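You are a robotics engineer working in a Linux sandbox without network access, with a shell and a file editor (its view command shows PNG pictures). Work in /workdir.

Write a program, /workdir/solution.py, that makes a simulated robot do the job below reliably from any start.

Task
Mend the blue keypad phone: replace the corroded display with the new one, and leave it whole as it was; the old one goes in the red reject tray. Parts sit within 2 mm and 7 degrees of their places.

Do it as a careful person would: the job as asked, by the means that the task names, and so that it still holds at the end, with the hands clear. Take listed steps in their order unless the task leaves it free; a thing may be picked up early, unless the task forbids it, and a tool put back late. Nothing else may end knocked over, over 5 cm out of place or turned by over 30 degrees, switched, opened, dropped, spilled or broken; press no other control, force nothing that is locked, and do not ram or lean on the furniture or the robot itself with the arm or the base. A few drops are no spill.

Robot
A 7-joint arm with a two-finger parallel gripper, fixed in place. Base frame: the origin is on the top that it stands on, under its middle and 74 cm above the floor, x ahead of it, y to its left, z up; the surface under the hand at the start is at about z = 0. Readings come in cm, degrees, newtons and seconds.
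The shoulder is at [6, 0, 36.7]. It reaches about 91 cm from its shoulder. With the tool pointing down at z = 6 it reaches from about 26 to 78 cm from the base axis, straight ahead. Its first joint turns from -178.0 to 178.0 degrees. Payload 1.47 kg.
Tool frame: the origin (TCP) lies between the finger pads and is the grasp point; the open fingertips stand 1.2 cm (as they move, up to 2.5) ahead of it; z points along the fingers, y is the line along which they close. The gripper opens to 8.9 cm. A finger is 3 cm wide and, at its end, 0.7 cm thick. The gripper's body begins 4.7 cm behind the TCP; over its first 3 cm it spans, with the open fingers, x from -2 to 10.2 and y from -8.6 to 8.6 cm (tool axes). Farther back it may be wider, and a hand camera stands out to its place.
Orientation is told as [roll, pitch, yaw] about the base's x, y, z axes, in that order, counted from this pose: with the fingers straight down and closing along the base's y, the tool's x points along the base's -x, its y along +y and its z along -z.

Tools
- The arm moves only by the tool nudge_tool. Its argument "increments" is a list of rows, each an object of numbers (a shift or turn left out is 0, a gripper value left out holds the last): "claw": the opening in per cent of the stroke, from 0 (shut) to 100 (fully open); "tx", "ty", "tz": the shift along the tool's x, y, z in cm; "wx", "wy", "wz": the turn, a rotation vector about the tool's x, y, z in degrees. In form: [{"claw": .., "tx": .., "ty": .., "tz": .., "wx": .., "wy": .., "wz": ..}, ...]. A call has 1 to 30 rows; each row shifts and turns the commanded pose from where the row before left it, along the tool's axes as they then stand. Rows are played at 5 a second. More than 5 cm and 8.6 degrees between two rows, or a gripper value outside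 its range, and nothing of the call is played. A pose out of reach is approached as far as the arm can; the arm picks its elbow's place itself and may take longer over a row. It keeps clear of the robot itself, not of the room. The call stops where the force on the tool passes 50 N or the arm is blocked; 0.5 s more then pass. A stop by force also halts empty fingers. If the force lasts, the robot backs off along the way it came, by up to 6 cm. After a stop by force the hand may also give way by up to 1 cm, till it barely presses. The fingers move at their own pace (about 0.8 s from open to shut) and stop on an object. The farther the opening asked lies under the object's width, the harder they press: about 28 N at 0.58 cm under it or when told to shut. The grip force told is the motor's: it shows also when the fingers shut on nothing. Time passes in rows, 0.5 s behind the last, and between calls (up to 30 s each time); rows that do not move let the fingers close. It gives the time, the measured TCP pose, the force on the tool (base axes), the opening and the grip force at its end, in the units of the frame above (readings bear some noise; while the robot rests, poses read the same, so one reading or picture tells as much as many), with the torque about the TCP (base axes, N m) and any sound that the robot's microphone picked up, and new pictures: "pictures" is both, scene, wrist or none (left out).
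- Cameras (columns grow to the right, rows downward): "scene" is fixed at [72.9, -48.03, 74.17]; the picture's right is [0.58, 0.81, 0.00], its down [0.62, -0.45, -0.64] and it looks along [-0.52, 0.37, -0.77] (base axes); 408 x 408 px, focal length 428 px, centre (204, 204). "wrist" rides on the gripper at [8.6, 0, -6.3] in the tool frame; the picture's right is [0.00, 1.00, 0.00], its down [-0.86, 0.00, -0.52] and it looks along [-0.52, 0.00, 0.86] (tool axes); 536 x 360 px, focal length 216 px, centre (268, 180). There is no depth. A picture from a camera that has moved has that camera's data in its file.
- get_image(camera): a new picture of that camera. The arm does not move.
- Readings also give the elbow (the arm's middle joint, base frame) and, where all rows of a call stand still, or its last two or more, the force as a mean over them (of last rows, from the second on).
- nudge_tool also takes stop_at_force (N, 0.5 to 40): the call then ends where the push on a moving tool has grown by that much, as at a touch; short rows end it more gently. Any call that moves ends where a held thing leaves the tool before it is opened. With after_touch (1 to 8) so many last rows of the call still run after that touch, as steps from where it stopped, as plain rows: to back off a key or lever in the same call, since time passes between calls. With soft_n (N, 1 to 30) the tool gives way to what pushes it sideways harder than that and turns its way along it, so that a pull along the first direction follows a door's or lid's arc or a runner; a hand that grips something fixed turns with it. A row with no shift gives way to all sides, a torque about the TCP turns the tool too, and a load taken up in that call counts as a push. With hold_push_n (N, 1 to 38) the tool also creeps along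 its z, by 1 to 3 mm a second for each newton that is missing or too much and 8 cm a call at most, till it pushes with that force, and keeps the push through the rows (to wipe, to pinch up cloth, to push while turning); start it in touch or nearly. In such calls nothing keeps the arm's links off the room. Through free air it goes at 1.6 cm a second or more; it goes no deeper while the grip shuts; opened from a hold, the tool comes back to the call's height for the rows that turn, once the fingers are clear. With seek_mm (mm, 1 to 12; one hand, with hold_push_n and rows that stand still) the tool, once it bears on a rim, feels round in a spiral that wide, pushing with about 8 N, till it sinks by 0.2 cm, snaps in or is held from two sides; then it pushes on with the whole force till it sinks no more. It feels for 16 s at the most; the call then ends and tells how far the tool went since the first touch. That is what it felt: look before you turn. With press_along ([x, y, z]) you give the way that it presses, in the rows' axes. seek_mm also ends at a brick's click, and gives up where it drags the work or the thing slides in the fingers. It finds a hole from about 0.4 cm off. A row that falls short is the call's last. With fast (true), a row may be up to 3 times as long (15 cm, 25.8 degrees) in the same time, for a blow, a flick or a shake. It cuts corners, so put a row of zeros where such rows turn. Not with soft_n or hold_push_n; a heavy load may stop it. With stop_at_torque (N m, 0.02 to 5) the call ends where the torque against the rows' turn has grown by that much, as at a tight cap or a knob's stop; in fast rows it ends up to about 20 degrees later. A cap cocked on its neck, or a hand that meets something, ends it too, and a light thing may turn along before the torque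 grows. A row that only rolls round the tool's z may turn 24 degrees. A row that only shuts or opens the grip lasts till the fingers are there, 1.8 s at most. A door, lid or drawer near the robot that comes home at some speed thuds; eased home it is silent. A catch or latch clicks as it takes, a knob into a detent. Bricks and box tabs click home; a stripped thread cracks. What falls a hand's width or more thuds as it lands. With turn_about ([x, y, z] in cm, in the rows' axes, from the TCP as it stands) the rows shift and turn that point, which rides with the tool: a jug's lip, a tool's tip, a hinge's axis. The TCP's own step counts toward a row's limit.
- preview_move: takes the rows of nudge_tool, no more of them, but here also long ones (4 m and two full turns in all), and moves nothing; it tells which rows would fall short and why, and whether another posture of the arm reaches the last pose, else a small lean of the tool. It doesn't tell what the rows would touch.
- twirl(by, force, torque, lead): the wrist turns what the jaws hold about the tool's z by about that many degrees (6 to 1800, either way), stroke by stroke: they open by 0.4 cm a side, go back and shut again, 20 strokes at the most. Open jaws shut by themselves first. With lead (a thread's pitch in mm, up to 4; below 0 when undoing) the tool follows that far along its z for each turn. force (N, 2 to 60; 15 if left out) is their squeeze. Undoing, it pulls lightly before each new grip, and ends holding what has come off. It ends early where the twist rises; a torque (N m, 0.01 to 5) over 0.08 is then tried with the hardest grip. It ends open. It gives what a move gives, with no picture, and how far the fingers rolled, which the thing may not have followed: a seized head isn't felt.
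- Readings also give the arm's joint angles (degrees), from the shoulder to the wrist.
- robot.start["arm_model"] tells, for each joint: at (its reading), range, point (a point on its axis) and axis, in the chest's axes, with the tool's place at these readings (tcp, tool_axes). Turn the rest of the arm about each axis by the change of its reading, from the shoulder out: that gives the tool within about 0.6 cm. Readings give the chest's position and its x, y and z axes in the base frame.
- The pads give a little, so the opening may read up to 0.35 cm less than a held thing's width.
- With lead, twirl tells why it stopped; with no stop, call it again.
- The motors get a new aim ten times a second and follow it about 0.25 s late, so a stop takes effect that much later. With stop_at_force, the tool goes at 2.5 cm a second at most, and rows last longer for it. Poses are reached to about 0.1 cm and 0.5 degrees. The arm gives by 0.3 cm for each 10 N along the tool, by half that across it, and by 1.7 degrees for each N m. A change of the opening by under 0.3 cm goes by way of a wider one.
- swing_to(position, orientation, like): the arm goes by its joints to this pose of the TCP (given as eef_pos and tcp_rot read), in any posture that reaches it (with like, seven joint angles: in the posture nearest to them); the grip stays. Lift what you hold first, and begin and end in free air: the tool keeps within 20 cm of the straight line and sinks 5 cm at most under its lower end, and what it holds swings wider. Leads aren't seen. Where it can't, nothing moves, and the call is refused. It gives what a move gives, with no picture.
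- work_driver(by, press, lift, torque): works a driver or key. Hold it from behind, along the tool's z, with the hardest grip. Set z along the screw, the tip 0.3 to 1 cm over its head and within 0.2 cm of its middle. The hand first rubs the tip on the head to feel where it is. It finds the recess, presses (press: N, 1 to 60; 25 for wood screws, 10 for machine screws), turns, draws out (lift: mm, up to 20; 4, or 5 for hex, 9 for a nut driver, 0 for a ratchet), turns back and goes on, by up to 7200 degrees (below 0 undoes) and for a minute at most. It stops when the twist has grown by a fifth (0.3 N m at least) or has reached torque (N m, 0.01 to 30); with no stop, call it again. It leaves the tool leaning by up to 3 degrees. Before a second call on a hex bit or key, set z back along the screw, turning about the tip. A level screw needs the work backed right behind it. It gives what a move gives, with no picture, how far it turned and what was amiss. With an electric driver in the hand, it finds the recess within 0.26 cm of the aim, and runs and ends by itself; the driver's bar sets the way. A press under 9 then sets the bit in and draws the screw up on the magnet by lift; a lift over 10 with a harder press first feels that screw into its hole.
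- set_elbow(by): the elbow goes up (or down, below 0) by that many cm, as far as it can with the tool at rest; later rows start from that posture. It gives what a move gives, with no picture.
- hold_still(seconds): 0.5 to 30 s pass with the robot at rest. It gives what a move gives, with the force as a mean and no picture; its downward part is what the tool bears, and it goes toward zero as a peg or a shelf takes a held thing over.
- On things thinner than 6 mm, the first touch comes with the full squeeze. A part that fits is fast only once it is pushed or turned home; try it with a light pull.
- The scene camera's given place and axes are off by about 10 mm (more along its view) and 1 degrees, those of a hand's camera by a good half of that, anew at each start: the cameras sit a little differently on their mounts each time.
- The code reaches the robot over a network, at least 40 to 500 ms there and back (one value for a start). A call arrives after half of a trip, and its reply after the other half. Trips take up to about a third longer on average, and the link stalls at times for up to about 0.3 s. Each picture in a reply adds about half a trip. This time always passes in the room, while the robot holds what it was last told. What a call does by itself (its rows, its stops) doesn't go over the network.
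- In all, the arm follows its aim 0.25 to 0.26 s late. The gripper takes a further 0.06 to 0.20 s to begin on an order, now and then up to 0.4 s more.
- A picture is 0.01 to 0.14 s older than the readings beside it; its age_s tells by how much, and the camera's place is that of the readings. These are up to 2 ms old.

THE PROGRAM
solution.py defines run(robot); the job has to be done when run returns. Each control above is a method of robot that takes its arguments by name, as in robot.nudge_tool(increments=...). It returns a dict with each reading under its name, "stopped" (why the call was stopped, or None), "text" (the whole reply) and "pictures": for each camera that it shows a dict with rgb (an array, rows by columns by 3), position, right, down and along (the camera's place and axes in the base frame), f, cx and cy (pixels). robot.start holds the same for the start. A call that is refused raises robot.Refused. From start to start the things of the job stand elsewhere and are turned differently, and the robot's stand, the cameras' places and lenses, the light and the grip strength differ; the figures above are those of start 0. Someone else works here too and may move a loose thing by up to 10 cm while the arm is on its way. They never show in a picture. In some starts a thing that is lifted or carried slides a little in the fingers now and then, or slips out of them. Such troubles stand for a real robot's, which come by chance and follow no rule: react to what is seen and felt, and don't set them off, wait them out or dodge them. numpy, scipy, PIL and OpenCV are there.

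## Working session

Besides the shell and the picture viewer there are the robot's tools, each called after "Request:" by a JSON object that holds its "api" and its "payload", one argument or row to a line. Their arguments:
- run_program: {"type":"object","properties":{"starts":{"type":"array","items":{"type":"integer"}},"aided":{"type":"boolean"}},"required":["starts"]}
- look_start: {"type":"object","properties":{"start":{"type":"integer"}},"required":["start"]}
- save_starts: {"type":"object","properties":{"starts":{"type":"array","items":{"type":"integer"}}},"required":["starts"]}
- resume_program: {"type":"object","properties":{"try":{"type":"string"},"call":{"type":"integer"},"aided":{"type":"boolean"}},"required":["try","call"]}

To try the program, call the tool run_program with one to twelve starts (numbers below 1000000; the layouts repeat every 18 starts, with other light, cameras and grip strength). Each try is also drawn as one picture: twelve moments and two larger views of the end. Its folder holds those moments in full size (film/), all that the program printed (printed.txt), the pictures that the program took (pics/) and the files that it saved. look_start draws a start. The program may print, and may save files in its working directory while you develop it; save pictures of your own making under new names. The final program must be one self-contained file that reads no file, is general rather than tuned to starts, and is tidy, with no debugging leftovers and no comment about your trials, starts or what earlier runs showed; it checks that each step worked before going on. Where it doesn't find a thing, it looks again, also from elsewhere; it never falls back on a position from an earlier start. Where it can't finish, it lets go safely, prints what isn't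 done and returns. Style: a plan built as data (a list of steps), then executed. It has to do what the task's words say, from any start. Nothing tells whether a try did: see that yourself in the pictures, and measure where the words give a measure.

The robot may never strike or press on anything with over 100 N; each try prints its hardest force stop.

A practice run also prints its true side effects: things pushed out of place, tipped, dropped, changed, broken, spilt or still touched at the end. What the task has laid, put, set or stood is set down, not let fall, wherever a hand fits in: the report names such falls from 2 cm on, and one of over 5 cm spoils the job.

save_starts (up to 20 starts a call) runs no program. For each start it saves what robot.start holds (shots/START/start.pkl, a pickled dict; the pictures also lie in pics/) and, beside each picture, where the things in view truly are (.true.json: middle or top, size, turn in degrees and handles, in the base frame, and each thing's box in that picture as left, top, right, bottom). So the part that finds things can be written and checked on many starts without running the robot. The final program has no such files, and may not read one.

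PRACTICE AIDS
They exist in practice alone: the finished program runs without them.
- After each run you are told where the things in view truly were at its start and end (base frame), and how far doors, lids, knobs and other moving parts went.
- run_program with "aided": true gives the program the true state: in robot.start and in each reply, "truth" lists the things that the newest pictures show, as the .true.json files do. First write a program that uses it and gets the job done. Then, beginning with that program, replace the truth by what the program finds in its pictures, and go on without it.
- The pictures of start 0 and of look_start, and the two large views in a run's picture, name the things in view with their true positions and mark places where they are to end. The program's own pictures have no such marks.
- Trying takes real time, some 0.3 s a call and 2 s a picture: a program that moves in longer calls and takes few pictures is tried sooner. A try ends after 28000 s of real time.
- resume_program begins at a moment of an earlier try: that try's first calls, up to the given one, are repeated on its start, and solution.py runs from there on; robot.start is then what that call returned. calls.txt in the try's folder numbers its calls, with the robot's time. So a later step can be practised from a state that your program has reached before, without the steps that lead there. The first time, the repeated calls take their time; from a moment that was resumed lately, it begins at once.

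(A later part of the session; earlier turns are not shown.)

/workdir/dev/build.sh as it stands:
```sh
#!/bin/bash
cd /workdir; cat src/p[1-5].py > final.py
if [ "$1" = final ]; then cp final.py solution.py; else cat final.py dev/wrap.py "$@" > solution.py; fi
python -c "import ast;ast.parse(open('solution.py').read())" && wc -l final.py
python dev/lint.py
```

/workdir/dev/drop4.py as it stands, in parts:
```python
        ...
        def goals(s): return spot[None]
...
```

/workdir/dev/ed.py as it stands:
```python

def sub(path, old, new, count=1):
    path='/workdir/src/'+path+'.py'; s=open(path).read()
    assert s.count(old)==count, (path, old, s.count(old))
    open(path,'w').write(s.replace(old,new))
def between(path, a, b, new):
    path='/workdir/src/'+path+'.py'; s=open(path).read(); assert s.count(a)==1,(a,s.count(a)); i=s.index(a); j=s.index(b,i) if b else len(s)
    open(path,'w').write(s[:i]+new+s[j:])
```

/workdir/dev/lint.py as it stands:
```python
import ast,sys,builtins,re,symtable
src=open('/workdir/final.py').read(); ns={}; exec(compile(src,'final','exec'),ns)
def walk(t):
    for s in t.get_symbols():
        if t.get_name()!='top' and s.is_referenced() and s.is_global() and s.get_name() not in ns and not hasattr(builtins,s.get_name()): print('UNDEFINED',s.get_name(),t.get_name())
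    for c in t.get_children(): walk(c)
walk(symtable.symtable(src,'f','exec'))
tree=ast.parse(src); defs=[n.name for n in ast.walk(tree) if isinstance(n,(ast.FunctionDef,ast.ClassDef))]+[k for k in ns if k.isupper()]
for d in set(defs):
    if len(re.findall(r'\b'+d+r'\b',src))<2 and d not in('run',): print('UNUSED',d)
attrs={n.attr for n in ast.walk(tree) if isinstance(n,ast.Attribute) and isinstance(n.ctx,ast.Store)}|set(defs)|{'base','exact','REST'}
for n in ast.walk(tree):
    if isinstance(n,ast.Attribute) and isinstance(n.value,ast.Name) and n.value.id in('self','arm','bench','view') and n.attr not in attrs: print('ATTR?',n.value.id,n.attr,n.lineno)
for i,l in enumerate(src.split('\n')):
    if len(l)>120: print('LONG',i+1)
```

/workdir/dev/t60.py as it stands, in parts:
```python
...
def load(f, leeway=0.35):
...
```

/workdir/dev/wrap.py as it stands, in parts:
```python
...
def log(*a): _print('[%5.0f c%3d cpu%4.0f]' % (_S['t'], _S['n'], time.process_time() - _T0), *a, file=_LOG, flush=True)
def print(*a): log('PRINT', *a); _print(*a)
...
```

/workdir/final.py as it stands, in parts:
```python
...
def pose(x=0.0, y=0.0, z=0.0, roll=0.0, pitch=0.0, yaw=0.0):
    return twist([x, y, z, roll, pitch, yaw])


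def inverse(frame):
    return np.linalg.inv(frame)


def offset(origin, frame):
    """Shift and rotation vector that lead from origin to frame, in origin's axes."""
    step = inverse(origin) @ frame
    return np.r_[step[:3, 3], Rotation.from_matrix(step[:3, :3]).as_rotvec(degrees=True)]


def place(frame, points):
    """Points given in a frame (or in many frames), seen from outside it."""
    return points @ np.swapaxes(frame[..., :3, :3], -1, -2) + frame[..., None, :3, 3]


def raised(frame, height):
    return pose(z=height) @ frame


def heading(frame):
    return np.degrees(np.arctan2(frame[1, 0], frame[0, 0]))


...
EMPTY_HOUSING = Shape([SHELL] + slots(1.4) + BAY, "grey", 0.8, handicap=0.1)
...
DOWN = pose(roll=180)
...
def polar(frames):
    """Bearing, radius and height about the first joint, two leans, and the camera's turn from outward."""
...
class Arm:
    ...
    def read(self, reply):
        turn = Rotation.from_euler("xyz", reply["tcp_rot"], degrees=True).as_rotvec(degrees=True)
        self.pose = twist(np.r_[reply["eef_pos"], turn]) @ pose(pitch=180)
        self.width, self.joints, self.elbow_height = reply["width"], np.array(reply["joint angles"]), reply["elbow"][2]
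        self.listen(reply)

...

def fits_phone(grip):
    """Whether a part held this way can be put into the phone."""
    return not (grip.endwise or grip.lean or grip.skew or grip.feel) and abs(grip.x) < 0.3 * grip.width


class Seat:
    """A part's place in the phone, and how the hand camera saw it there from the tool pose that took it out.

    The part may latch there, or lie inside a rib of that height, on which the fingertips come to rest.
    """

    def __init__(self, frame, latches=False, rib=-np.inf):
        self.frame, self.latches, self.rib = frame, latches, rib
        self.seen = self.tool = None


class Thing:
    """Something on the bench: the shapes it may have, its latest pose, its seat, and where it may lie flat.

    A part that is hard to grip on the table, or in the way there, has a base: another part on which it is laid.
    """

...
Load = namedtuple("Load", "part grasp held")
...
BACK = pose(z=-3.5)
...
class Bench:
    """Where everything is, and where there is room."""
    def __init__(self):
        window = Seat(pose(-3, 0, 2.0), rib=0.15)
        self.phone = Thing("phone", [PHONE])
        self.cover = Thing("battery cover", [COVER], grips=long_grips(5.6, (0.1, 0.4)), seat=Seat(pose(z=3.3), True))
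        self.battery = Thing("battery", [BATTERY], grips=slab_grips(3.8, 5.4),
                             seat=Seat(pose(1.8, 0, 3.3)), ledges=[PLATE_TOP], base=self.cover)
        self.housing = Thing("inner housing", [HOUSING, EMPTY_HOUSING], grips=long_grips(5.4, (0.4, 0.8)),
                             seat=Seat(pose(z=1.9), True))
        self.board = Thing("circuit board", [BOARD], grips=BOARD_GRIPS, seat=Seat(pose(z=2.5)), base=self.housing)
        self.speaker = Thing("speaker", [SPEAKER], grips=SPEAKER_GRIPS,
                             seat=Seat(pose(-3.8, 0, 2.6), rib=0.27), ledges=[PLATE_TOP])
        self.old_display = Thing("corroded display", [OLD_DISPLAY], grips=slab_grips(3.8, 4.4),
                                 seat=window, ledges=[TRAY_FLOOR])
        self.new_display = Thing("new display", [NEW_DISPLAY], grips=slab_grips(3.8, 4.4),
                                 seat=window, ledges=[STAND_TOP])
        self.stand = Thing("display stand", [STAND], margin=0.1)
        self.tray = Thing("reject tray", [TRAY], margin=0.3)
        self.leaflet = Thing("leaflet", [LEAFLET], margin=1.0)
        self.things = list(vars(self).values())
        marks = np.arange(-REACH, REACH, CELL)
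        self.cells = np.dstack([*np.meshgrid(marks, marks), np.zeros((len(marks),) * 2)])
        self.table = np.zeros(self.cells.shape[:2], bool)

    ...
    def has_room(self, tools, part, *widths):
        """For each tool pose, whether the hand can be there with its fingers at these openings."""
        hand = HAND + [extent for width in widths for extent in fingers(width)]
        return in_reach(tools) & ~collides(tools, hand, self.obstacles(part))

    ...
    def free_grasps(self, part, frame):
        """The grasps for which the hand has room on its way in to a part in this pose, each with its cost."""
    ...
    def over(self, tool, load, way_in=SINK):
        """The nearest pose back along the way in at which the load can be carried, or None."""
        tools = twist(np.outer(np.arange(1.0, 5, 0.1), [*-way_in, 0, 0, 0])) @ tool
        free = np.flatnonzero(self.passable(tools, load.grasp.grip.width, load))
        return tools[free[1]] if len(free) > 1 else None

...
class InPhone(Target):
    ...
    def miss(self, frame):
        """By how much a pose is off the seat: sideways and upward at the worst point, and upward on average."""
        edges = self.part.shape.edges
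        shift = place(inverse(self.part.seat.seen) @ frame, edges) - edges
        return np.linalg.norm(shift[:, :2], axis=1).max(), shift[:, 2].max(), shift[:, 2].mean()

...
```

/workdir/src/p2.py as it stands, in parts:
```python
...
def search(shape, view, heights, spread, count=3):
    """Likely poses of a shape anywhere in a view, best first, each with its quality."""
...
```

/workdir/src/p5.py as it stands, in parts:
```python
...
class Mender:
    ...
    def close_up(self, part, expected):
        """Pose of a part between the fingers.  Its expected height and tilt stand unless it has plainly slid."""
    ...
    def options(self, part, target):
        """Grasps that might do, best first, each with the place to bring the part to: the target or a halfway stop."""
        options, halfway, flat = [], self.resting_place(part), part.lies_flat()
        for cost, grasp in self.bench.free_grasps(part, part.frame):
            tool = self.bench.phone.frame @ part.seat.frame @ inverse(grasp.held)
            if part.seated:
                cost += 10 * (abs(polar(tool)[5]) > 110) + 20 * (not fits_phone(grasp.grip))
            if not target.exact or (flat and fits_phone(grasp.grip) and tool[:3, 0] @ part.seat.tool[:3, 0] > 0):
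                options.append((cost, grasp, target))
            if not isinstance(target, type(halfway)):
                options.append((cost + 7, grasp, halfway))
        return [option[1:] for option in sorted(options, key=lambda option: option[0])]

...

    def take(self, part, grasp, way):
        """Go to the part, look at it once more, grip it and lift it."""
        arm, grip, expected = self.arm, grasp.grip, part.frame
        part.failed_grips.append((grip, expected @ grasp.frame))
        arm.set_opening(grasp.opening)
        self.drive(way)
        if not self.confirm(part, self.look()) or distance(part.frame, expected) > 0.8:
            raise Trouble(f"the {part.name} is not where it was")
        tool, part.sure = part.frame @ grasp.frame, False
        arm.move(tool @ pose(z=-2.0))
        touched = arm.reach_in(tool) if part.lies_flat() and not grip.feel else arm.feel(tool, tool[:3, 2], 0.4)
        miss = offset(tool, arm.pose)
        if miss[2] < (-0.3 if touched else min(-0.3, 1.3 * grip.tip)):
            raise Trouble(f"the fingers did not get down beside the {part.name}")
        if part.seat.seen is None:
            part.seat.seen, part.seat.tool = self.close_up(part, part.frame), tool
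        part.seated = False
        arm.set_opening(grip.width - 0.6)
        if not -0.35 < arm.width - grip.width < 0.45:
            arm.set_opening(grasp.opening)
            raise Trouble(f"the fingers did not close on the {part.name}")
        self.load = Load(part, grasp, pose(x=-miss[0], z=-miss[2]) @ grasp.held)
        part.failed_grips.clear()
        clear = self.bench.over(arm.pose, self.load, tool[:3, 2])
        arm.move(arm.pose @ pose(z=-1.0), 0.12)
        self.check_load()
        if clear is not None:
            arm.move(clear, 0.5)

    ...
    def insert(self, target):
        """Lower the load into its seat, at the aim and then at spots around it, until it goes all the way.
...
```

```bash
cd /workdir; cat dev/wrap.py; cat dev/show.sh; cat dev/t60.py | head -40; dev/show.sh 079_start6 200 | tail -70
```

```text
# ======== DEV HARNESS
import pickle, time, traceback, functools
np.set_printoptions(precision=2, suppress=True, linewidth=200)
_LOG = open('log.txt', 'w'); _T0 = time.process_time(); _S = dict(t=0, n=0, W={}, m=None, depth=0)
_print = print
def log(*a): _print('[%5.0f c%3d cpu%4.0f]' % (_S['t'], _S['n'], time.process_time() - _T0), *a, file=_LOG, flush=True)
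def print(*a): log('PRINT', *a); _print(*a)
NAMES = {id(BATTERY): 'purple keypad-phone battery', id(EMPTY_HOUSING): 'grey inner housing', id(SPEAKER): 'round speaker', id(COVER): 'blue battery cover', id(HOUSING): 'grey inner housing', id(BOARD): 'red circuit board', id(OLD_DISPLAY): 'corroded display',
         id(NEW_DISPLAY): 'new display', id(TRAY): 'red reject tray', id(LEAFLET): 'leaflet', id(PHONE): 'phone fascia'}
def PF(F):
    m = _S['m']; P = m.bench.phone.frame if m and m.bench.phone.frame is not None else np.eye(4)
    G = inverse(P) @ F; return '(%.2f %.2f %.2f yaw %.1f tilt %.1f)' % (*G[:3, 3], heading(G), tilt(G))
def TR(shape):
    t = _S['W'].get(NAMES.get(id(shape)))
    return '' if not t else 'TRUE ' + PF(pose(*t['centre'][:2], t['foot_top_z'][0], yaw=t['yaw']))[:-9] + 'tilt %s)' % t['tilt']
class Spy:
    def __init__(s, r): s.r = r; s.start = r.start; s.Refused = r.Refused
    def __getattr__(s, name):
        def call(**k):
            if name == 'nudge_tool' and 'inject' in globals(): 
                o = inject(s, k)
                if o: return o
            j0, e0 = (_S['m'].arm.joints, _S['m'].arm.elbow_height) if _S['m'] else (0, 0)
            try: o = getattr(s.r, name)(**k)
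            except s.r.Refused as e: log('      REFUSED', name, e); raise
            _S['n'] += name != 'preview_move'; _S['t'] = o.get('t', _S['t'])
            for t in o.get('truth') or []: _S['W'][t['name']] = t
            extra = [x for x in o['text'].split('\n') if x.startswith(('heard', 'the '))]
            if name == 'preview_move':
                if 'would fall short' in o: log('      preview', len(k['increments']), o['would fall short'][:110])
            elif name == 'nudge_tool':
                if extra or (o['stopped'] and 'changed by' not in o['stopped']): log('      EVENT', o['stopped'], extra)
            elif name == 'set_elbow': log('      ELBOW', j0.round(), e0, '->', np.array(o['joint angles']).round(), o['elbow'], extra or '', offset(_S['m'].arm.pose, pose(*o['eef_pos']))[:3])
            elif name == 'swing_to': log('      swing', np.array(k['like']).round(), np.array(o['joint angles']).round(), extra or '')
            elif name == 'get_image':
                m = _S['m']; log('      picture', k['camera'], extra or '')
                pickle.dump(dict(pic=o['pictures'][k['camera']], truth=o.get('truth'), pose=m.arm.pose, width=m.arm.width, error=m.arm.wrist.error, table=m.arm.wrist.table,
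                                 things={t.name: t.frame for t in m.bench.things}, load=m.load and (m.load.part.name, m.load.held)), open('%03d.pkl' % _S['n'], 'wb'))
            return o
        return call
def _wrap(owner, name, after=None, before=None):
    f = getattr(owner, name) if owner else globals()[name]
    @functools.wraps(f)
    def g(*a, **k):
        if before: before(*a, **k)
        _S['depth'] += name in ('search', 'calibrate', 'search_near')
        try: r = f(*a, **k)
        finally: _S['depth'] -= name in ('search', 'calibrate', 'search_near')
        if after: after(r, *a, **k)
        return r
    setattr(owner, name, g) if owner else globals().__setitem__(name, g)
_wrap(None, 'track', lambda r, sh, st, v, sp: _S['depth'] or log('    track', NAMES.get(id(sh)), 'EMPTY' * (sh is EMPTY_HOUSING), len(v), 'q %.2f' % r[1], PF(r[0]), 'from', PF(st), TR(sh)))
_wrap(None, 'search', lambda r, sh, *a: log('    search', NAMES.get(id(sh)), 'EMPTY' * (sh is EMPTY_HOUSING), ' '.join('%.2f %s' % (q, PF(F)) for F, q in r), TR(sh)))
_wrap(None, 'calibrate', lambda r, v, p: log('    calibrate', len(v), offset(np.eye(4), v[0].camera.error), 'phone', r[:3, 3], heading(r), 'q', [round(quality(PHONE, r, [x]), 2) for x in v],
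      'dir', [round(quality(COVER, r @ pose(z=3.3, yaw=y), v[1:]), 3) for y in (0, 180)], v[0].camera.table))
_wrap(Mender, 'choose', lambda r, m, part, t: log('  choose', part.name, type(t).__name__, r and (tuple(r[0].grip), r[0].opening, 'psi %.0f' % polar(part.frame @ r[0].frame)[5], type(r[2]).__name__)))
_wrap(Mender, 'carry', lambda r, m, t: log('  carried to', PF(r), 'at', PF(m.arm.pose @ m.load.held)))
_wrap(Mender, 'look_at', lambda r, m, p, h, a=None: log('  look_at', PF(pose(*p)), h, r and (PF(m.arm.pose), 'psi %.0f' % polar(m.arm.pose)[5])))
_wrap(Mender, 'close_up', lambda r, m, p, e: log('  close_up', offset(e, r), 'vs seen', p.seat.seen is not None and offset(p.seat.seen, r), 'in tool', offset(m.arm.pose @ DOWN, r), 'w', m.arm.width))
_wrap(Mender, 'press_home', lambda r, m, p, w: log('  pressed', r))
_wrap(Mender, 'note', lambda r, m, t, f, v: log('    noted', t.name, 'EMPTY' * (t.shape is EMPTY_HOUSING), PF(t.frame), TR(t.shape)))
_wrap(Mender, 'drive', lambda r, m, w: log('      joints', m.arm.joints.round()))
_wrap(InPhone, 'miss', lambda r, t, f: log('    miss', np.array(r), offset(t.part.seat.seen, f)))
_wrap(Arm, 'line_up', lambda r, a, g, h: log('    lined', offset(g, a.pose @ h)))
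_wrap(Arm, 'sink', lambda r, a, d, f=2.5: d > .31 and log('    sink', r, 'F', f, 'z %.2f' % a.pose[2, 3]))
_wrap(Arm, 'feel', lambda r, a, g, d, b, f=2.5: log('    feel', r, 'F', f, 'miss', (inverse(_S['m'].bench.phone.frame)[:3, :3] @ (a.pose[:3, 3] - g[:3, 3])), _S['m'].load and PF(a.pose @ _S['m'].load.held)))
_wrap(Mender, '__init__', None, lambda m, r: _S.__setitem__('m0', m))
_init = Mender.__init__
def _i(m, r): _init(m, r); _S['m'] = m
Mender.__init__ = _i
_run = run
def run(robot):
    try: _run(Spy(robot))
    except Exception: log(traceback.format_exc()); _print(traceback.format_exc()[-300:])
    log('END')
_wrap(Arm, 'reach_in', lambda r, a, g: log('    reach_in', r, offset(g, a.pose)))
_wrap(Arm, 'set_opening', lambda r, a, w, p=0: abs(a.width - w) > .2 and log('    opening', w, a.width))
_wrap(Mender, 'shove', lambda r, m, p: log('  shove ended at', PF(m.arm.pose)), lambda m, p: log('  shove', PF(p.frame), [(PF(f), np.linalg.norm(s[-1][:3, 3])) for f, s in m.bench.slides(p)[:3]]))
_wrap(Mender, 'work_free', lambda r, m: log('  worked free', polar(m.arm.pose), m.arm.joints.round()))
_wrap(Mender, 'sees_in_seat', lambda r, m, p: log('  in seat', p.name, r, TR(p.shape)))
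_wrap(None, 'search_near', lambda r, sh, *a: log('    search near', ' '.join('%.2f %s' % (q, PF(F)) for F, q in r), TR(sh)))
#!/bin/bash
# brief log of one run
grep -v "picture\|  track\|  search\|joints\|look_at\|Done:\|preview" /workdir/runs/$1/log.txt | sed 's/np.float64//g; s/ cpu *[0-9]*\]/]/; s/  */ /g; s/stopped in row [0-9]*: the force on the tool changed.*as the tool got//; s/; the commanded pose is now the measured one//' | cut -c1-${2:-200}
import sys, glob, pickle
sys.path.insert(0, '/workdir')
from final import *
from PIL import Image
np.set_printoptions(precision=2, suppress=True, linewidth=200)
def load(f, leeway=0.35):
    d = pickle.load(open(f, 'rb')); c = Camera(); c.error, c.table = d['error'], d['table']
    v = View(d['pic'], c, leeway)
    if d['pic']['rgb'].shape[1] != 536: return None, d
    v.hide(corners(PLATFORM + [-0.8, 0.8]), 2)
    for e in fingers(d['width']): v.hide(place(d['pose'], corners(e)), 4)
    if d['things']['leaflet'] is not None: v.hide(place(d['things']['leaflet'] @ LEAFLET.frame, corners(LEAFLET.solids[0])), 2)
    d['T'] = {t['name']: t for t in d['truth'] or []}
    return v, d
if __name__ == '__main__':
    rows = []
    for run in ('077_start12', '077_start16', '077_start6'):
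        full, empty = [], []
        for f in sorted(glob.glob(f'runs/{run}/*.pkl')):
            v, d = load(f)
            if v is None or d['things']['phone'] is None: continue
            h, b = d['T'].get('grey inner housing'), d['T'].get('purple keypad-phone battery')
            c = d['things']['battery cover']
            if not h or h['centre'][2] < 2.5 or c is None or c[2, 3] > 1: continue
            P = d['things']['phone']
            if distance(v.frame, P) > 19: continue
            isin = b and b['centre'][2] > 3
            z = 3.8 if isin else 3.45
            g = np.dstack([*np.meshgrid(np.arange(-6.5, 6.5, 0.02), np.arange(-3, 3, 0.02))]); g = np.dstack([g, np.full(g.shape[:2], z)])
            px = v.project(g.reshape(-1, 3), P).reshape(*g.shape[:2], 2)
            im = sample(np.float32(d['pic']['rgb']), px, cv2.INTER_CUBIC); im[sample(v.open, px) < 0.9] = np.nan
            (full if isin else empty).append(im)
        print(run, len(full), len(empty))
        rows.append(np.hstack([np.nanmedian(x, axis=0) for x in (full, empty)]))
    im = np.clip(np.nan_to_num(np.vstack(rows[:2])) * 1.3, 0, 255).astype(np.uint8)
    for r in range(2):
      for k in range(2):
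        for p in (HOUSING if k == 0 else EMPTY_HOUSING).edges:
            if p[2] > 1.45: cv2.circle(im, (int((p[0] + 6.5) / .02) + 650 * k, int((p[1] + 3) / .02) + 300 * r), 1, (0, 255, 0), -1)
    Image.fromarray(im).save('/tmp/m.png')
[ 1292 c858] feel False F 2.5 miss [-0.07 -0.03 0.14] None
[ 1294 c860] reach_in False [ 0.02 0.02 -0.03 0.1 -0.2 -0.05]
[ 1296 c861] opening 3.1999999999999997 3.8
[ 1302 c864] carried to (-19.09 -9.01 0.80 yaw 0.1 tilt 0.0) at (-19.22 -9.08 3.10 yaw 0.4 tilt 0.4)
[ 1305 c865] feel True F 2.5 miss [ 0.09 -0.05 -0.11] (-18.98 -9.06 0.69 yaw -0.1 tilt 0.3)
[ 1308 c868] noted battery (-18.96 -9.11 0.70 yaw -0.3 tilt 0.0) TRUE (-18.97 -9.08 0.80 yaw -0.1 tilt 0)
[ 1308 c868] choose battery InPhone ((3.8, 0.15, 0, 0, False, 0, 0, False, 0.0, 0), 4.8, 'psi -5', 'OnBase')
[ 1312 c871] noted battery (-18.99 -9.12 0.70 yaw -0.1 tilt 0.0) TRUE (-18.97 -9.08 0.80 yaw -0.1 tilt 0)
[ 1316 c873] feel False F 2.5 miss [-0.01 0.01 0.1 ] None
[ 1318 c874] reach_in False [ 0.02 0.01 -0.02 0. -0.2 0.27]
[ 1319 c875] opening 3.1999999999999997 3.79
[ 1324 c878] carried to (-19.09 -9.01 0.80 yaw 0.1 tilt 0.0) at (-19.08 -9.01 3.00 yaw 0.1 tilt 0.2)
[ 1327 c879] feel True F 2.5 miss [-0. -0.03 -0.08] (-19.11 -9.04 0.72 yaw 0.1 tilt 0.5)
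[ 1331 c882] noted battery (-19.11 -9.08 0.70 yaw 0.3 tilt 0.0) TRUE (-19.11 -9.08 0.80 yaw -0.1 tilt 0)
[ 1331 c882] choose battery InPhone ((3.8, 0.15, 0, 0, False, 0, 0, False, 0.0, 0), 4.8, 'psi -4', 'OnBase')
[ 1335 c885] noted battery (-19.12 -9.10 0.70 yaw 0.1 tilt 0.0) TRUE (-19.11 -9.08 0.80 yaw -0.1 tilt 0)
[ 1338 c887] feel False F 2.5 miss [ 0.03 -0.03 0.08] None
[ 1343 c891] reach_in False [-0. -0.01 -0.08 0.3 0.2 0.46]
[ 1345 c892] opening 3.1999999999999997 3.8
[ 1350 c895] carried to (-19.09 -9.01 0.80 yaw 0.1 tilt 0.0) at (-19.12 -8.90 3.05 yaw 0.1 tilt 0.4)
[ 1353 c896] feel True F 2.5 miss [-0.03 -0.02 -0.08] (-19.11 -9.04 0.72 yaw 0.0 tilt 0.2)
[ 1356 c899] noted battery (-19.14 -9.07 0.70 yaw -0.3 tilt 0.0) TRUE (-19.18 -9.01 0.80 yaw -0.1 tilt 0)
[ 1356 c899] choose battery InPhone ((3.8, 0.15, 0, 0, False, 0, 0, False, 0.0, 0), 4.8, 'psi -5', 'OnBase')
[ 1360 c902] noted battery (-19.16 -9.07 0.70 yaw -0.3 tilt 0.0) TRUE (-19.18 -9.01 0.80 yaw -0.1 tilt 0)
[ 1364 c904] feel False F 2.5 miss [-0.07 -0.04 0.12] None
[ 1365 c905] reach_in False [ 0.09 -0.03 0. -0.4 0.1 0.04]
[ 1366 c906] opening 3.1999999999999997 3.8
[ 1372 c909] carried to (-19.09 -9.01 0.80 yaw 0.1 tilt 0.0) at (-19.02 -9.00 2.89 yaw 0.1 tilt 0.3)
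[ 1375 c910] feel True F 2.5 miss [ 0.03 0.04 -0.09] (-19.05 -8.97 0.71 yaw 0.1 tilt 0.2)
[ 1378 c913] noted battery (-19.04 -9.00 0.70 yaw 0.2 tilt 0.0) TRUE (-19.11 -8.94 0.80 yaw -0.1 tilt 0)
[ 1380 c914] PRINT Trying again: the battery has not come to its place.
[ 1392 c924] ELBOW [105. 4. -57. 171. 30. 8. 108.] 65.85 -> [105. 4. -57. 171. 30. 8. 108.] [9.1, 6.02, 65.85] [0. 0. 0.]
[ 1406 c931] swing [ 38. 0. 0. 160. 0. 20. -0.] [ 40. -24. -2. 142. -0. 63. 0.] 
[ 1412 c936] in seat battery False TRUE (-19.11 -8.94 0.80 yaw -0.1 tilt 0)
[ 1424 c945] noted battery (-19.08 -9.02 0.70 yaw 0.3 tilt 0.0) TRUE (-19.11 -8.94 0.80 yaw -0.1 tilt 0)
[ 1427 c946] choose battery InPhone ((3.8, 0.15, 0, 0, False, 0, 0, False, 0.0, 0), 4.8, 'psi -4', 'OnBase')
[ 1430 c949] noted battery (-19.05 -8.98 0.70 yaw 0.1 tilt 0.0) TRUE (-19.11 -8.94 0.80 yaw -0.1 tilt 0)
[ 1434 c951] feel False F 2.5 miss [-0.16 0.18 0.18] None
[ 1436 c953] reach_in False [ 0.16 0.1 0.01 0.1 0.1 -0.26]
[ 1438 c954] opening 3.1999999999999997 3.8
[ 1444 c957] carried to (-19.09 -9.01 0.80 yaw 0.1 tilt 0.0) at (-19.02 -9.03 2.98 yaw -0.1 tilt 0.1)
[ 1447 c958] feel True F 2.5 miss [-0.16 -0.04 -0.07] (-19.24 -9.04 0.73 yaw -0.1 tilt 0.3)
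[ 1450 c961] noted battery (-19.29 -9.07 0.70 yaw 0.1 tilt 0.0) TRUE (-19.32 -9.01 0.80 yaw -0.1 tilt 0)
[ 1450 c961] choose battery InPhone ((3.8, 0.15, 0, 0, False, 0, 0, False, 0.0, 0), 4.8, 'psi -5', 'OnBase')
[ 1454 c964] noted battery (-19.33 -9.06 0.70 yaw 0.2 tilt 0.0) TRUE (-19.32 -9.01 0.80 yaw -0.1 tilt 0)
[ 1458 c966] feel False F 2.5 miss [-0. -0.06 0.14] None
[ 1459 c967] reach_in False [-0.01 -0.04 0. 0.1 0.1 -0.07]
[ 1461 c968] opening 3.1999999999999997 3.78
[ 1466 c971] carried to (-19.09 -9.01 0.80 yaw 0.1 tilt 0.0) at (-19.08 -8.98 3.08 yaw -0.2 tilt 0.1)
[ 1469 c972] feel True F 2.5 miss [-0.08 0.01 -0.11] (-19.16 -9.00 0.69 yaw 0.4 tilt 0.1)
[ 1473 c975] noted battery (-19.13 -9.06 0.70 yaw 0.5 tilt 0.0) TRUE (-19.18 -9.01 0.80 yaw 0.9 tilt 0)
[ 1473 c975] choose battery InPhone ((3.8, 0.15, 0, 0, False, 0, 0, False, 0.0, 0), 4.8, 'psi -4', 'OnBase')
[ 1477 c978] noted battery (-19.14 -9.06 0.70 yaw 0.7 tilt 0.0) TRUE (-19.18 -9.01 0.80 yaw 0.9 tilt 0)
[ 1481 c980] feel False F 2.5 miss [0.08 0.11 0.09] None
[ 1484 c983] reach_in False [ 0.04 0.09 -0.03 -0.2 -0.4 -0.21]
[ 1486 c984] opening 3.1999999999999997 3.82
[ 1491 c987] carried to (-19.09 -9.01 0.80 yaw 0.1 tilt 0.0) at (-19.14 -9.10 3.00 yaw 0.4 tilt 0.1)
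[ 1494 c988] feel True F 2.5 miss [ 0.05 -0.02 -0.05] (-19.04 -9.04 0.75 yaw -0.1 tilt 0.1)
[ 1497 c991] noted battery (-18.99 -8.98 0.70 yaw -0.5 tilt 0.0) TRUE (-18.97 -8.94 0.80 yaw -0.1 tilt 0)
[ 1497 c991] choose battery InPhone ((3.8, 0.15, 0, 0, False, 0, 0, False, 0.0, 0), 4.8, 'psi -5', 'OnBase')
[ 1501 c994] noted battery (-18.99 -9.02 0.70 yaw -0.6 tilt 0.0) TRUE (-18.97 -8.94 0.80 yaw -0.1 tilt 0)
[ 1505 c996] feel False F 2.5 miss [-0. -0.02 0.08] None
[ 1506 c997] reach_in False [-0.07 0.04 0. 0.1 -0. -0.06]
[ 1508 c998] opening 3.1999999999999997 3.79
[ 1512 c1001] carried to (-19.09 -9.01 0.80 yaw 0.1 tilt 0.0) at (-19.10 -8.95 2.95 yaw -0.1 tilt 0.1)
[ 1516 c1002] feel True F 2.5 miss [-0.09 0.05 -0.13] (-19.18 -8.96 0.67 yaw -0.1 tilt 0.1)
[ 1519 c1005] noted battery (-19.17 -9.00 0.70 yaw 0.2 tilt 0.0) TRUE (-19.18 -9.01 0.80 yaw -0.1 tilt 0)
[ 1521 c1006] PRINT Stopped: the battery has not come to its place.
[ 1521 c1006] PRINT Not done: see that the battery lies in its bay; tell; snap the battery cover back; move the hand clear.
[ 1521 c1006] END
```

```bash
cd /workdir; cat > /tmp/t70.py <<'E'
import sys; sys.path.insert(0,'/workdir/dev')
from t60 import *
f = sorted(glob.glob('runs/079_start6/*.pkl'), key=lambda s:int(s.split('/')[-1][:-4]))[-1]
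v, d = load(f)
b = Bench()
for t in b.things: t.frame = d['things'][t.name]
b.housing.shape = EMPTY_HOUSING
P = b.phone.frame
print(P[:3,3], heading(P), polar(P@DOWN))
for t in b.things:
    if t.frame is not None: print(t.name, offset(P, t.frame))
part = b.battery
tg = InPhone(b, part)
for cost, g in sorted(b.free_grasps(part, part.frame), key=lambda o:o[0]):
    if not fits_phone(g.grip): continue
    tool = P @ part.seat.frame @ inverse(g.held)
    load_ = Load(part, g, g.held)
    tools = raised(tool, 0.1)[None]
    print(round(cost,1), tuple(g.grip)[:3], g.opening, 'psi %.0f' % polar(tool)[5], b.has_room(tools, part, g.grip.width, g.opening), b.has_room(tools@BACK, part, g.opening), b.over(tool, load_) is not None)
E
python /tmp/t70.py; grep -n "choose inner\|choose battery cover\|choose circ" runs/079_start6/log.txt | cut -c1-200 | head
```

```text
[24.74 10.65  0.  ] -134.91732564072836 [  29.62   21.56    0.      0.      0.   -164.54]
phone [ 0.  0.  0.  0.  0. -0.]
battery cover [-20.89  -9.01   0.     0.     0.     0.09]
battery [-19.18  -8.96   0.67  -0.1    0.    -0.08]
inner housing [-0.   -0.01  1.9   0.    0.   -0.22]
circuit board [ 0.    0.01  2.5   0.    0.   -0.22]
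corroded display [-3.  0.  2.  0.  0. -0.]
new display [12.19  6.4   1.27  0.    0.   12.33]
display stand [12.19  6.4   0.    0.    0.   12.33]
reject tray [-15.88   2.75   0.     0.     0.    -8.09]
leaflet [-0.05 12.66  0.    0.    0.   -0.02]
0.1 (3.8, 0.15, 0) 4.8 psi 17 [False] [False] False
0.9 (3.8, 0.15, -0.8) 4.8 psi 16 [ True] [False] False
0.9 (3.8, 0.15, 0.8) 4.8 psi 18 [False] [False] False
1.1 (3.8, 0.15, 0) 4.3 psi 17 [False] [False] False
1.9 (3.8, 0.15, -0.8) 4.3 psi 16 [ True] [False] False
1.9 (3.8, 0.15, 0.8) 4.3 psi 18 [False] [False] False
2.1 (3.8, 0.3, 0) 4.8 psi 17 [False] [False] False
2.9 (3.8, 0.3, -0.8) 4.8 psi 16 [ True] [False] False
2.9 (3.8, 0.3, 0.8) 4.8 psi 18 [False] [False] False
3.1 (3.8, 0.3, 0) 4.3 psi 17 [False] [False] False
3.9 (3.8, 0.3, -0.8) 4.3 psi 16 [ True] [False] False
3.9 (3.8, 0.3, 0.8) 4.3 psi 18 [False] [False] False
67:[   80 c 58 cpu   9]   choose battery cover OnTable ((5.6, 0.1, 0, 0, False, 0, 0, False, 0.0, 0), 6.6, 'psi 15', 'OnTable')
106:[  141 c 99 cpu  11]   choose inner housing OnTable ((5.4, 0.4, 0, 0, False, 0, 0, False, 0.0, 0), 6.4, 'psi 15', 'OnTable')
214:[  231 c159 cpu  20]   choose inner housing OnTable ((5.4, 0.8, -4, 0, False, 0, 0, False, 5.0, 0), 6.4, 'psi -1', 'OnTable')
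228:[  258 c175 cpu  20]   choose circuit board OnBase ((4.5, -0.35, 0, 0, False, 0, 0, False, 0.0, 0), 5.5, 'psi 15', 'OnBase')
246:[  284 c193 cpu  21]   choose circuit board InPhone ((4.5, -0.15, -1.2, 0, False, 0, 0, False, 2.2, 0), 5.5, 'psi -17', 'InPhone')
279:[  311 c211 cpu  24]   choose circuit board InPhone ((4.5, -0.15, 0, 0, False, 0, 0, False, 1.0, 0), 5.5, 'psi -18', 'InPhone')
312:[  355 c240 cpu  25]   choose inner housing InPhone ((5.4, 0.4, 0, 0, False, 0, 0, False, 0.0, 0), 6.4, 'psi -17', 'InPhone')
```

```bash
cd /workdir; sed -i 's/if not fits_phone(g.grip): continue/if g.grip.endwise or g.grip.lean or g.grip.skew: continue/' /tmp/t70.py; python /tmp/t70.py | grep "1.5)"
cat > /tmp/t71.py <<'E'
import glob, re, numpy as np, collections
np.set_printoptions(precision=2, suppress=True, linewidth=200)
D = collections.defaultdict(list)
for f in sorted(glob.glob('runs/0[5-7]*/log.txt')):
    L = open(f).read().split('\n'); seen = {}
    for i, l in enumerate(L):
        if 'close_up' in l and 'vs seen False' in l:
            m = re.search(r'track (.*?) +(EMPTY )?\d q (\S+) \((\S+) (\S+) (\S+) yaw (\S+) tilt (\S+)\)', L[i-1])
            t = re.search(r'TRUE \((\S+) (\S+) (\S+) yaw (\S+) ?tilt (\S+)\)', L[i-1])
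            if m: seen[m[1]] = np.array([float(m[k]) for k in (4,5,6,7,3)] + ([float(t[k]) for k in (1,2,4,5)] if t else [np.nan]*4))
    c = seen.get('blue battery cover'); h = seen.get('grey inner housing')
    if c is None or h is None: continue
    for n, s in seen.items():
        x0 = -3 if 'display' in n else 0
        rel = lambda c: [s[0]-c[0]-x0, s[1]-c[1]-x0*np.radians(c[3]), s[3]-c[3]]
        D[n].append((f.split('/')[1], np.r_[s[0]-x0, s[1], s[3], rel(c), rel(h), s[4:]]))
for n, r in D.items():
    A = np.array([a for _, a in r]); print(n, len(A)); print(' mean', np.nanmean(A,0)); print(' std ', np.nanstd(A,0)); print(' p1  ', np.nanpercentile(A,1,axis=0));print(' p99 ', np.nanpercentile(A,99,axis=0))
    if 'board' in n or 'display' in n:
        for k in np.argsort(-np.hypot(A[:,6]-np.median(A[:,6]), A[:,7]) - np.abs(A[:,8])/10)[:8]: print('   ', r[k][0], A[k])
E
python /tmp/t71.py
```

```text
1.6 (3.8, 0.15, -1.5) 4.8 psi 16 [ True] [False] True
1.6 (3.8, 0.15, 1.5) 4.8 psi 18 [False] [False] False
2.6 (3.8, 0.15, -1.5) 4.3 psi 16 [ True] [False] True
2.6 (3.8, 0.15, 1.5) 4.3 psi 18 [False] [False] False
3.6 (3.8, 0.3, -1.5) 4.8 psi 16 [ True] [False] True
3.6 (3.8, 0.3, 1.5) 4.8 psi 18 [False] [False] False
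4.6 (3.8, 0.3, -1.5) 4.3 psi 16 [ True] [False] True
4.6 (3.8, 0.3, 1.5) 4.3 psi 18 [False] [False] False
blue battery cover 160
 mean [ 0.03  0.   -0.03  0.    0.    0.    0.03  0.   -0.03  0.94  0.03 -0.03 -0.04  0.  ]
 std  [0.08 0.02 0.07 0.   0.   0.   0.08 0.02 0.08 0.06 0.04 0.05 0.27 0.  ]
 p1   [-0.04 -0.05 -0.2   0.    0.    0.   -0.04 -0.03 -0.2   0.79 -0.07 -0.12 -0.6   0.  ]
 p99  [0.25 0.05 0.1  0.   0.   0.   0.25 0.03 0.1  1.03 0.1  0.07 0.6  0.  ]
grey inner housing 160
 mean [ 0.    0.    0.   -0.03 -0.    0.03  0.    0.    0.    0.97  0.03 -0.03 -0.04  0.  ]
 std  [0.02 0.02 0.07 0.08 0.02 0.08 0.   0.   0.   0.06 0.04 0.05 0.27 0.  ]
 p1   [-0.04 -0.04 -0.1  -0.25 -0.03 -0.1   0.    0.    0.    0.8  -0.07 -0.12 -0.6   0.  ]
 p99  [0.04 0.04 0.14 0.04 0.03 0.2  0.   0.   0.   1.07 0.1  0.07 0.6  0.  ]
red circuit board 139
 mean [-0.01  0.   -0.01 -0.04  0.    0.02 -0.01  0.   -0.01  1.03  0.11  0.01 -0.03  0.05]
 std  [0.03 0.03 0.13 0.07 0.03 0.14 0.03 0.03 0.14 0.06 0.04 0.05 0.29 0.42]
 p1   [-0.07 -0.09 -0.26 -0.29 -0.09 -0.26 -0.08 -0.08 -0.2   0.84 -0.01 -0.1  -0.6   0.  ]
 p99  [0.05 0.06 0.49 0.04 0.06 0.55 0.05 0.05 0.55 1.14 0.17 0.09 0.76 1.86]
    079_start12 [-0.01 -0.23  0.6  -0.02 -0.24  0.7  -0.04 -0.25  0.7   0.85  0.17 -0.29  1.    3.  ]
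    079_start16 [-0.08 -0.11  0.6  -0.34 -0.13  0.7  -0.08 -0.11  0.7   0.95  0.16 -0.08  0.8   4.  ]
    071_start16 [ 0.05 -0.   -0.2  -0.08 -0.01 -0.2   0.05 -0.01 -0.2   1.05  0.17  0.02 -0.1   0.  ]
    050_start11 [ 0.    0.05  0.1  -0.21  0.02  0.3   0.04  0.05  0.1   1.06  0.07 -0.08  0.2   0.  ]
    055_start144 [ 0.04  0.03 -0.3  -0.07 -0.01 -0.3   0.04  0.02 -0.2   1.02  0.07  0.02 -0.4   0.  ]
    057_start8 [-0.05  0.02 -0.   -0.06  0.04  0.   -0.08  0.04  0.1   1.06  0.07 -0.02 -0.2   0.  ]
    060_start14 [-0.1   0.06  0.1  -0.06  0.04  0.2  -0.05  0.05  0.2   1.02 -0.03  0.07 -0.2   0.  ]
    055_start142 [ 0.01  0.07  0.1  -0.24  0.06  0.    0.01  0.06  0.1   1.08  0.1  -0.02  0.2   0.  ]
corroded display 71
 mean [-0.01 -0.    0.02 -0.03 -0.    0.04 -0.01 -0.    0.02  0.98 -3.01  0.01  0.01  0.  ]
 std  [0.02 0.02 0.1  0.05 0.02 0.11 0.02 0.02 0.12 0.08 0.04 0.04 0.29 0.  ]
 p1   [-0.06 -0.05 -0.2  -0.23 -0.04 -0.23 -0.06 -0.04 -0.23  0.79 -3.09 -0.08 -0.72  0.  ]
 p99  [ 0.04  0.05  0.2   0.04  0.05  0.23  0.03  0.05  0.23  1.12 -2.94  0.09  0.63  0.  ]
    054_start123 [-0.05  0.05 -0.2  -0.05  0.03 -0.2  -0.02  0.06 -0.3   0.97 -3.06 -0.   -1.    0.  ]
    056_start158 [ 0.03 -0.02  0.1  -0.01 -0.03  0.2   0.04 -0.02  0.2   0.98 -3.05  0.01 -0.1   0.  ]
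    061_start169 [-0.07 -0.04  0.2  -0.05 -0.03  0.2  -0.05 -0.04  0.2   0.88 -2.94  0.06  0.5   0.  ]
    073_start179 [ 0.01 -0.03 -0.2   0.04 -0.   -0.3   0.03  0.   -0.2   1.02 -3.   -0.07 -0.1   0.  ]
    054_start133 [-0.06 -0.01  0.2  -0.06  0.02  0.3  -0.06  0.02  0.2   0.86 -2.95  0.08  0.1   0.  ]
    061_start159 [-0.06  0.05  0.1  -0.03  0.04  0.1  -0.04  0.05  0.1   0.99 -3.06 -0.05 -0.6   0.  ]
    061_start165 [ 0.02 -0.01 -0.    0.02  0.01 -0.    0.03  0.02 -0.1   1.   -2.95  0.03  0.1   0.  ]
    073_start172 [-0.04  0.02  0.1  -0.02  0.04  0.1  -0.03  0.05  0.1   1.06 -3.04  0.   -0.5   0.  ]
purple keypad-phone battery 6
 mean [ 1.6  -7.07  4.3   1.52 -7.08  4.35  1.59 -7.08  4.38  0.99  1.61 -6.93  4.22  0.  ]
 std  [0.92 4.99 9.53 0.96 4.98 9.5  0.91 4.98 9.54 0.06 1.02 4.91 9.37 0.  ]
 p1   [  0.31 -11.16  -7.05   0.23 -11.14  -6.96   0.31 -11.17  -6.95   0.91   0.07 -11.13  -6.67   0.  ]
 p99  [ 2.86 -0.01 22.11  2.85 -0.02 22.11  2.85 -0.04 22.21  1.11  2.98  0.01 21.73  0.  ]
```

```bash
cd /workdir/dev; grep -n "fits_phone" ../src/*.py; cat > /tmp/e.py <<'E'
from ed import *
sub('p4', '''def fits_phone(grip):
    """Whether a part held this way can be put into the phone."""
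    return not (grip.endwise or grip.lean or grip.skew or grip.feel) and abs(grip.x) < 0.3 * grip.width


''', '')
sub('p4', '''    The part may latch there, or lie inside a rib of that height, on which the fingertips come to rest.
    """

    def __init__(self, frame, latches=False, rib=-np.inf):
        self.frame, self.latches, self.rib = frame, latches, rib
        self.seen = self.tool = None
''', '''    The part may latch there, or lie inside a rib of that height, on which the fingertips come to rest.
    An open seat allows the hand some lean.
    """

    def __init__(self, frame, latches=False, rib=-np.inf, lean=0):
        self.frame, self.latches, self.rib, self.lean = frame, latches, rib, lean
        self.seen = self.tool = None

    def suits(self, grip):
        """Whether the part can be put here when it is held this way."""
        square = not (grip.endwise or grip.skew or grip.feel)
        return square and abs(grip.lean) <= self.lean and abs(grip.x) < 0.3 * grip.width
''')
sub('p4', 'seat=Seat(pose(1.8, 0, 3.3)), ledges', 'seat=Seat(pose(1.8, 0, 3.3), lean=15), ledges')
sub('p5', '20 * (not fits_phone(grasp.grip))', '20 * (not suitable)')
sub('p5', '(flat and fits_phone(grasp.grip) and', '(flat and suitable and')
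sub('p5', '''            tool = self.bench.phone.frame @ part.seat.frame @ inverse(grasp.held)
''', '''            tool, suitable = self.bench.phone.frame @ part.seat.frame @ inverse(grasp.held), part.seat.suits(grasp.grip)
''')
sub('p5', 'if not isinstance(target, type(halfway)):', 'if not isinstance(target, type(halfway)) and len(part.dead_ends) < 8:')
sub('p5', '''            part.seat.seen, part.seat.tool = self.close_up(part, part.frame), tool
''', '''            self.learn_seat(part, grasp)
''')
sub('p5', '''    def take(self, part, grasp, way):
''', '''    def learn_seat(self, part, grasp):
        """Measure a seat by the part between the open fingers, unless that has been knocked out of its place."""
        seat, target, frame = part.seat, InPhone(self.bench, part), self.close_up(part, part.frame)
        seat.seen = target.goals()[0]
        if seat.latches or target.miss(frame)[0] < 0.15:
            seat.seen = frame
        seat.tool = seat.seen @ grasp.frame

    def take(self, part, grasp, way):
''')
E
PYTHONPATH=. python /tmp/e.py; cd ..; dev/build.sh dev/drop4.py
```

```text
../src/p4.py:50:def fits_phone(grip):
../src/p5.py:273:                cost += 10 * (abs(polar(tool)[5]) > 110) + 20 * (not fits_phone(grasp.grip))
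../src/p5.py:274:            if not target.exact or (flat and fits_phone(grasp.grip) and tool[:3, 0] @ part.seat.tool[:3, 0] > 0):
1859 final.py
```

Request:
{"api": "run_program", "payload": {
  "starts": [6,12,16,3],
  "aided": true
}}

```text
start 6: the program ran to its end; ended at 452 s after 365 calls; force stops 0; side effects: none; picture: runs/080_start6/film.png
truly, at the start (base frame, cm): new display middle [20.7, -2.5, 1.6], turned -123.0 degrees; phone fascia middle [24.7, 10.6, 2.2], turned -135.0 degrees; grey inner housing middle [24.7, 10.6, 2.7], turned -135.0 degrees; blue battery cover middle [24.7, 10.6, 3.7], turned -135.0 degrees; tray top [37.9, 19.9, 0.4], turned -143.0 degrees; red reject tray middle [37.9, 19.9, 1.0], turned -143.0 degrees; leaflet middle [40.6, -5.2, 13.3], turned -135.0 degrees; small parts board middle [20.7, -2.5, 0.7], turned -123.0 degrees
truly, at the end (base frame, cm): new display middle [20.7, -2.5, 1.6], turned -123.0 degrees; phone fascia middle [24.7, 10.6, 2.2], turned -135.0 degrees; grey inner housing middle [24.7, 10.6, 2.7], turned -135.0 degrees; blue battery cover middle [24.7, 10.6, 3.7], turned -135.0 degrees; tray top [37.9, 19.9, 0.4], turned -143.0 degrees; red reject tray middle [37.9, 19.9, 1.0], turned -143.0 degrees; leaflet middle [40.6, -5.2, 13.3], turned -135.0 degrees; small parts board middle [20.7, -2.5, 0.7], turned -123.0 degrees
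DROPPED (-0.46 -3.85 3.91 yaw 2.2 tilt 0.1)
TRUE (-0.12 -7.11 0.00 yaw 5.3 tilt 70) TRUE (-19.13 -8.97 0.80 yaw 1.3 tilt 0)
Trying again: practice drop.
END TRUE (1.83 0.11 3.30 yaw 0.3 tilt 0) TRUE (0.06 0.03 1.90 yaw 0.3 tilt 0)

start 12: the program ran to its end; ended at 584 s after 426 calls; force stops 0; side effects: none; picture: runs/080_start12/film.png
truly, at the start (base frame, cm): new display middle [1.6, -18.1, 1.6], turned 111.0 degrees; grey inner housing middle [17.7, -24.7, 2.7], turned 135.0 degrees; blue battery cover middle [17.7, -24.7, 3.7], turned 135.0 degrees; tray top [34.8, -41.6, 0.4], turned 99.0 degrees; red reject tray middle [34.8, -41.6, 1.0], turned 99.0 degrees
truly, at the end (base frame, cm): new display middle [1.6, -18.1, 1.6], turned 111.0 degrees; grey inner housing middle [17.7, -24.7, 2.7], turned 135.0 degrees; blue battery cover middle [17.7, -24.7, 3.7], turned 135.0 degrees; tray top [34.8, -41.6, 0.4], turned 99.0 degrees; leaflet middle [1.0, -39.5, 13.3], turned 135.0 degrees; small parts board middle [1.6, -18.1, 0.7], turned 111.0 degrees; red reject tray middle [34.8, -41.6, 1.0], turned 99.0 degrees
DROPPED (-0.27 -3.50 4.10 yaw -2.7 tilt 0.1)
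TRUE (0.82 -5.85 0.20 yaw 4.2 tilt 10) TRUE (2.32 -10.30 0.00 yaw -1.8 tilt 0)
Trying again: practice drop.
Trying again: the inner housing is not where it was.
END TRUE (1.86 0.02 3.30 yaw 0.2 tilt 0) TRUE (0.09 -0.06 1.90 yaw 0.2 tilt 0)

start 16: the program ran to its end; ended at 411 s after 392 calls; force stops 0; side effects: none; picture: runs/080_start16/film.png
truly, at the start (base frame, cm): new display middle [56.5, 7.8, 1.6], turned -32.0 degrees; phone fascia middle [35.0, 10.0, 2.2], turned 0.0 degrees; grey inner housing middle [35.0, 10.0, 2.7], turned 0.0 degrees; blue battery cover middle [35.0, 10.0, 3.7], turned 0.0 degrees; tray top [16.5, 14.2, 0.4], turned 15.0 degrees; leaflet middle [35.0, 32.4, 13.3], turned 0.0 degrees; small parts board middle [56.5, 7.8, 0.7], turned -32.0 degrees; red reject tray middle [16.5, 14.2, 1.0], turned 15.0 degrees
truly, at the end (base frame, cm): new display middle [56.5, 7.8, 1.6], turned -32.0 degrees; phone fascia middle [35.0, 10.0, 2.2], turned 0.0 degrees; grey inner housing middle [35.0, 10.0, 2.7], turned 0.0 degrees; blue battery cover middle [35.0, 10.0, 3.7], turned 0.0 degrees; tray top [16.5, 14.2, 0.4], turned 15.0 degrees; leaflet middle [35.0, 32.4, 13.3], turned 0.0 degrees; red reject tray middle [16.5, 14.2, 1.0], turned 15.0 degrees; small parts board middle [56.5, 7.8, 0.7], turned -32.0 degrees
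DROPPED (-0.51 -4.61 3.73 yaw -3.3 tilt 0.3)
TRUE (-1.37 -6.70 0.60 yaw -8.7 tilt 14) TRUE (0.55 -9.79 0.00 yaw 3.3 tilt 0)
Trying again: practice drop.
Trying again: the part slipped out of the fingers.
END TRUE (1.89 0.02 3.30 yaw 0.3 tilt 0) TRUE (0.09 0.01 1.90 yaw 0.3 tilt 0)

start 3: the program ran to its end; ended at 563 s after 517 calls; force stops 0; side effects: none; picture: runs/080_start3/film.png
truly, at the start (base frame, cm): new display middle [-4.5, -16.7, 1.6], turned 120.0 degrees; phone fascia middle [10.6, -24.7, 2.2], turned 135.0 degrees; grey inner housing middle [10.6, -24.7, 2.7], turned 135.0 degrees; blue battery cover middle [10.6, -24.7, 3.7], turned 135.0 degrees; tray top [25.2, -35.2, 0.4], turned 106.0 degrees; leaflet middle [-4.4, -40.3, 13.3], turned 135.0 degrees; small parts board middle [-4.5, -16.7, 0.7], turned 120.0 degrees; red reject tray middle [25.2, -35.2, 1.0], turned 106.0 degrees
truly, at the end (base frame, cm): new display middle [-4.5, -16.7, 1.6], turned 120.0 degrees; phone fascia middle [10.6, -24.7, 2.2], turned 135.0 degrees; grey inner housing middle [10.6, -24.7, 2.7], turned 135.0 degrees; blue battery cover middle [10.6, -24.7, 3.7], turned 135.0 degrees; tray top [25.2, -35.2, 0.4], turned 106.0 degrees; leaflet middle [-4.4, -40.3, 13.3], turned 135.0 degrees; red reject tray middle [25.2, -35.2, 1.0], turned 106.0 degrees; small parts board middle [-4.5, -16.7, 0.7], turned 120.0 degrees
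DROPPED (0.56 -4.02 3.74 yaw -3.4 tilt 0.2)
TRUE (0.37 -5.93 0.00 yaw 6.0 tilt 13) TRUE (2.63 -11.02 0.00 yaw -2.0 tilt 0)
Trying again: practice drop.
Trying again: the part is no longer between the fingers.
Trying again: the fingers did not close on the circuit board.
Trying again: there is no way to take hold of the battery.
Trying again: there is no way to take hold of the battery.
Trying again: there is no way to take hold of the battery.
END TRUE (1.85 0.08 3.30 yaw 0.0 tilt 0) TRUE (0.08 0.01 1.90 yaw 0.0 tilt 0)
```

```bash
cd /workdir; cp -r src dev/src_v12; dev/build.sh
```

```text
1859 final.py
```

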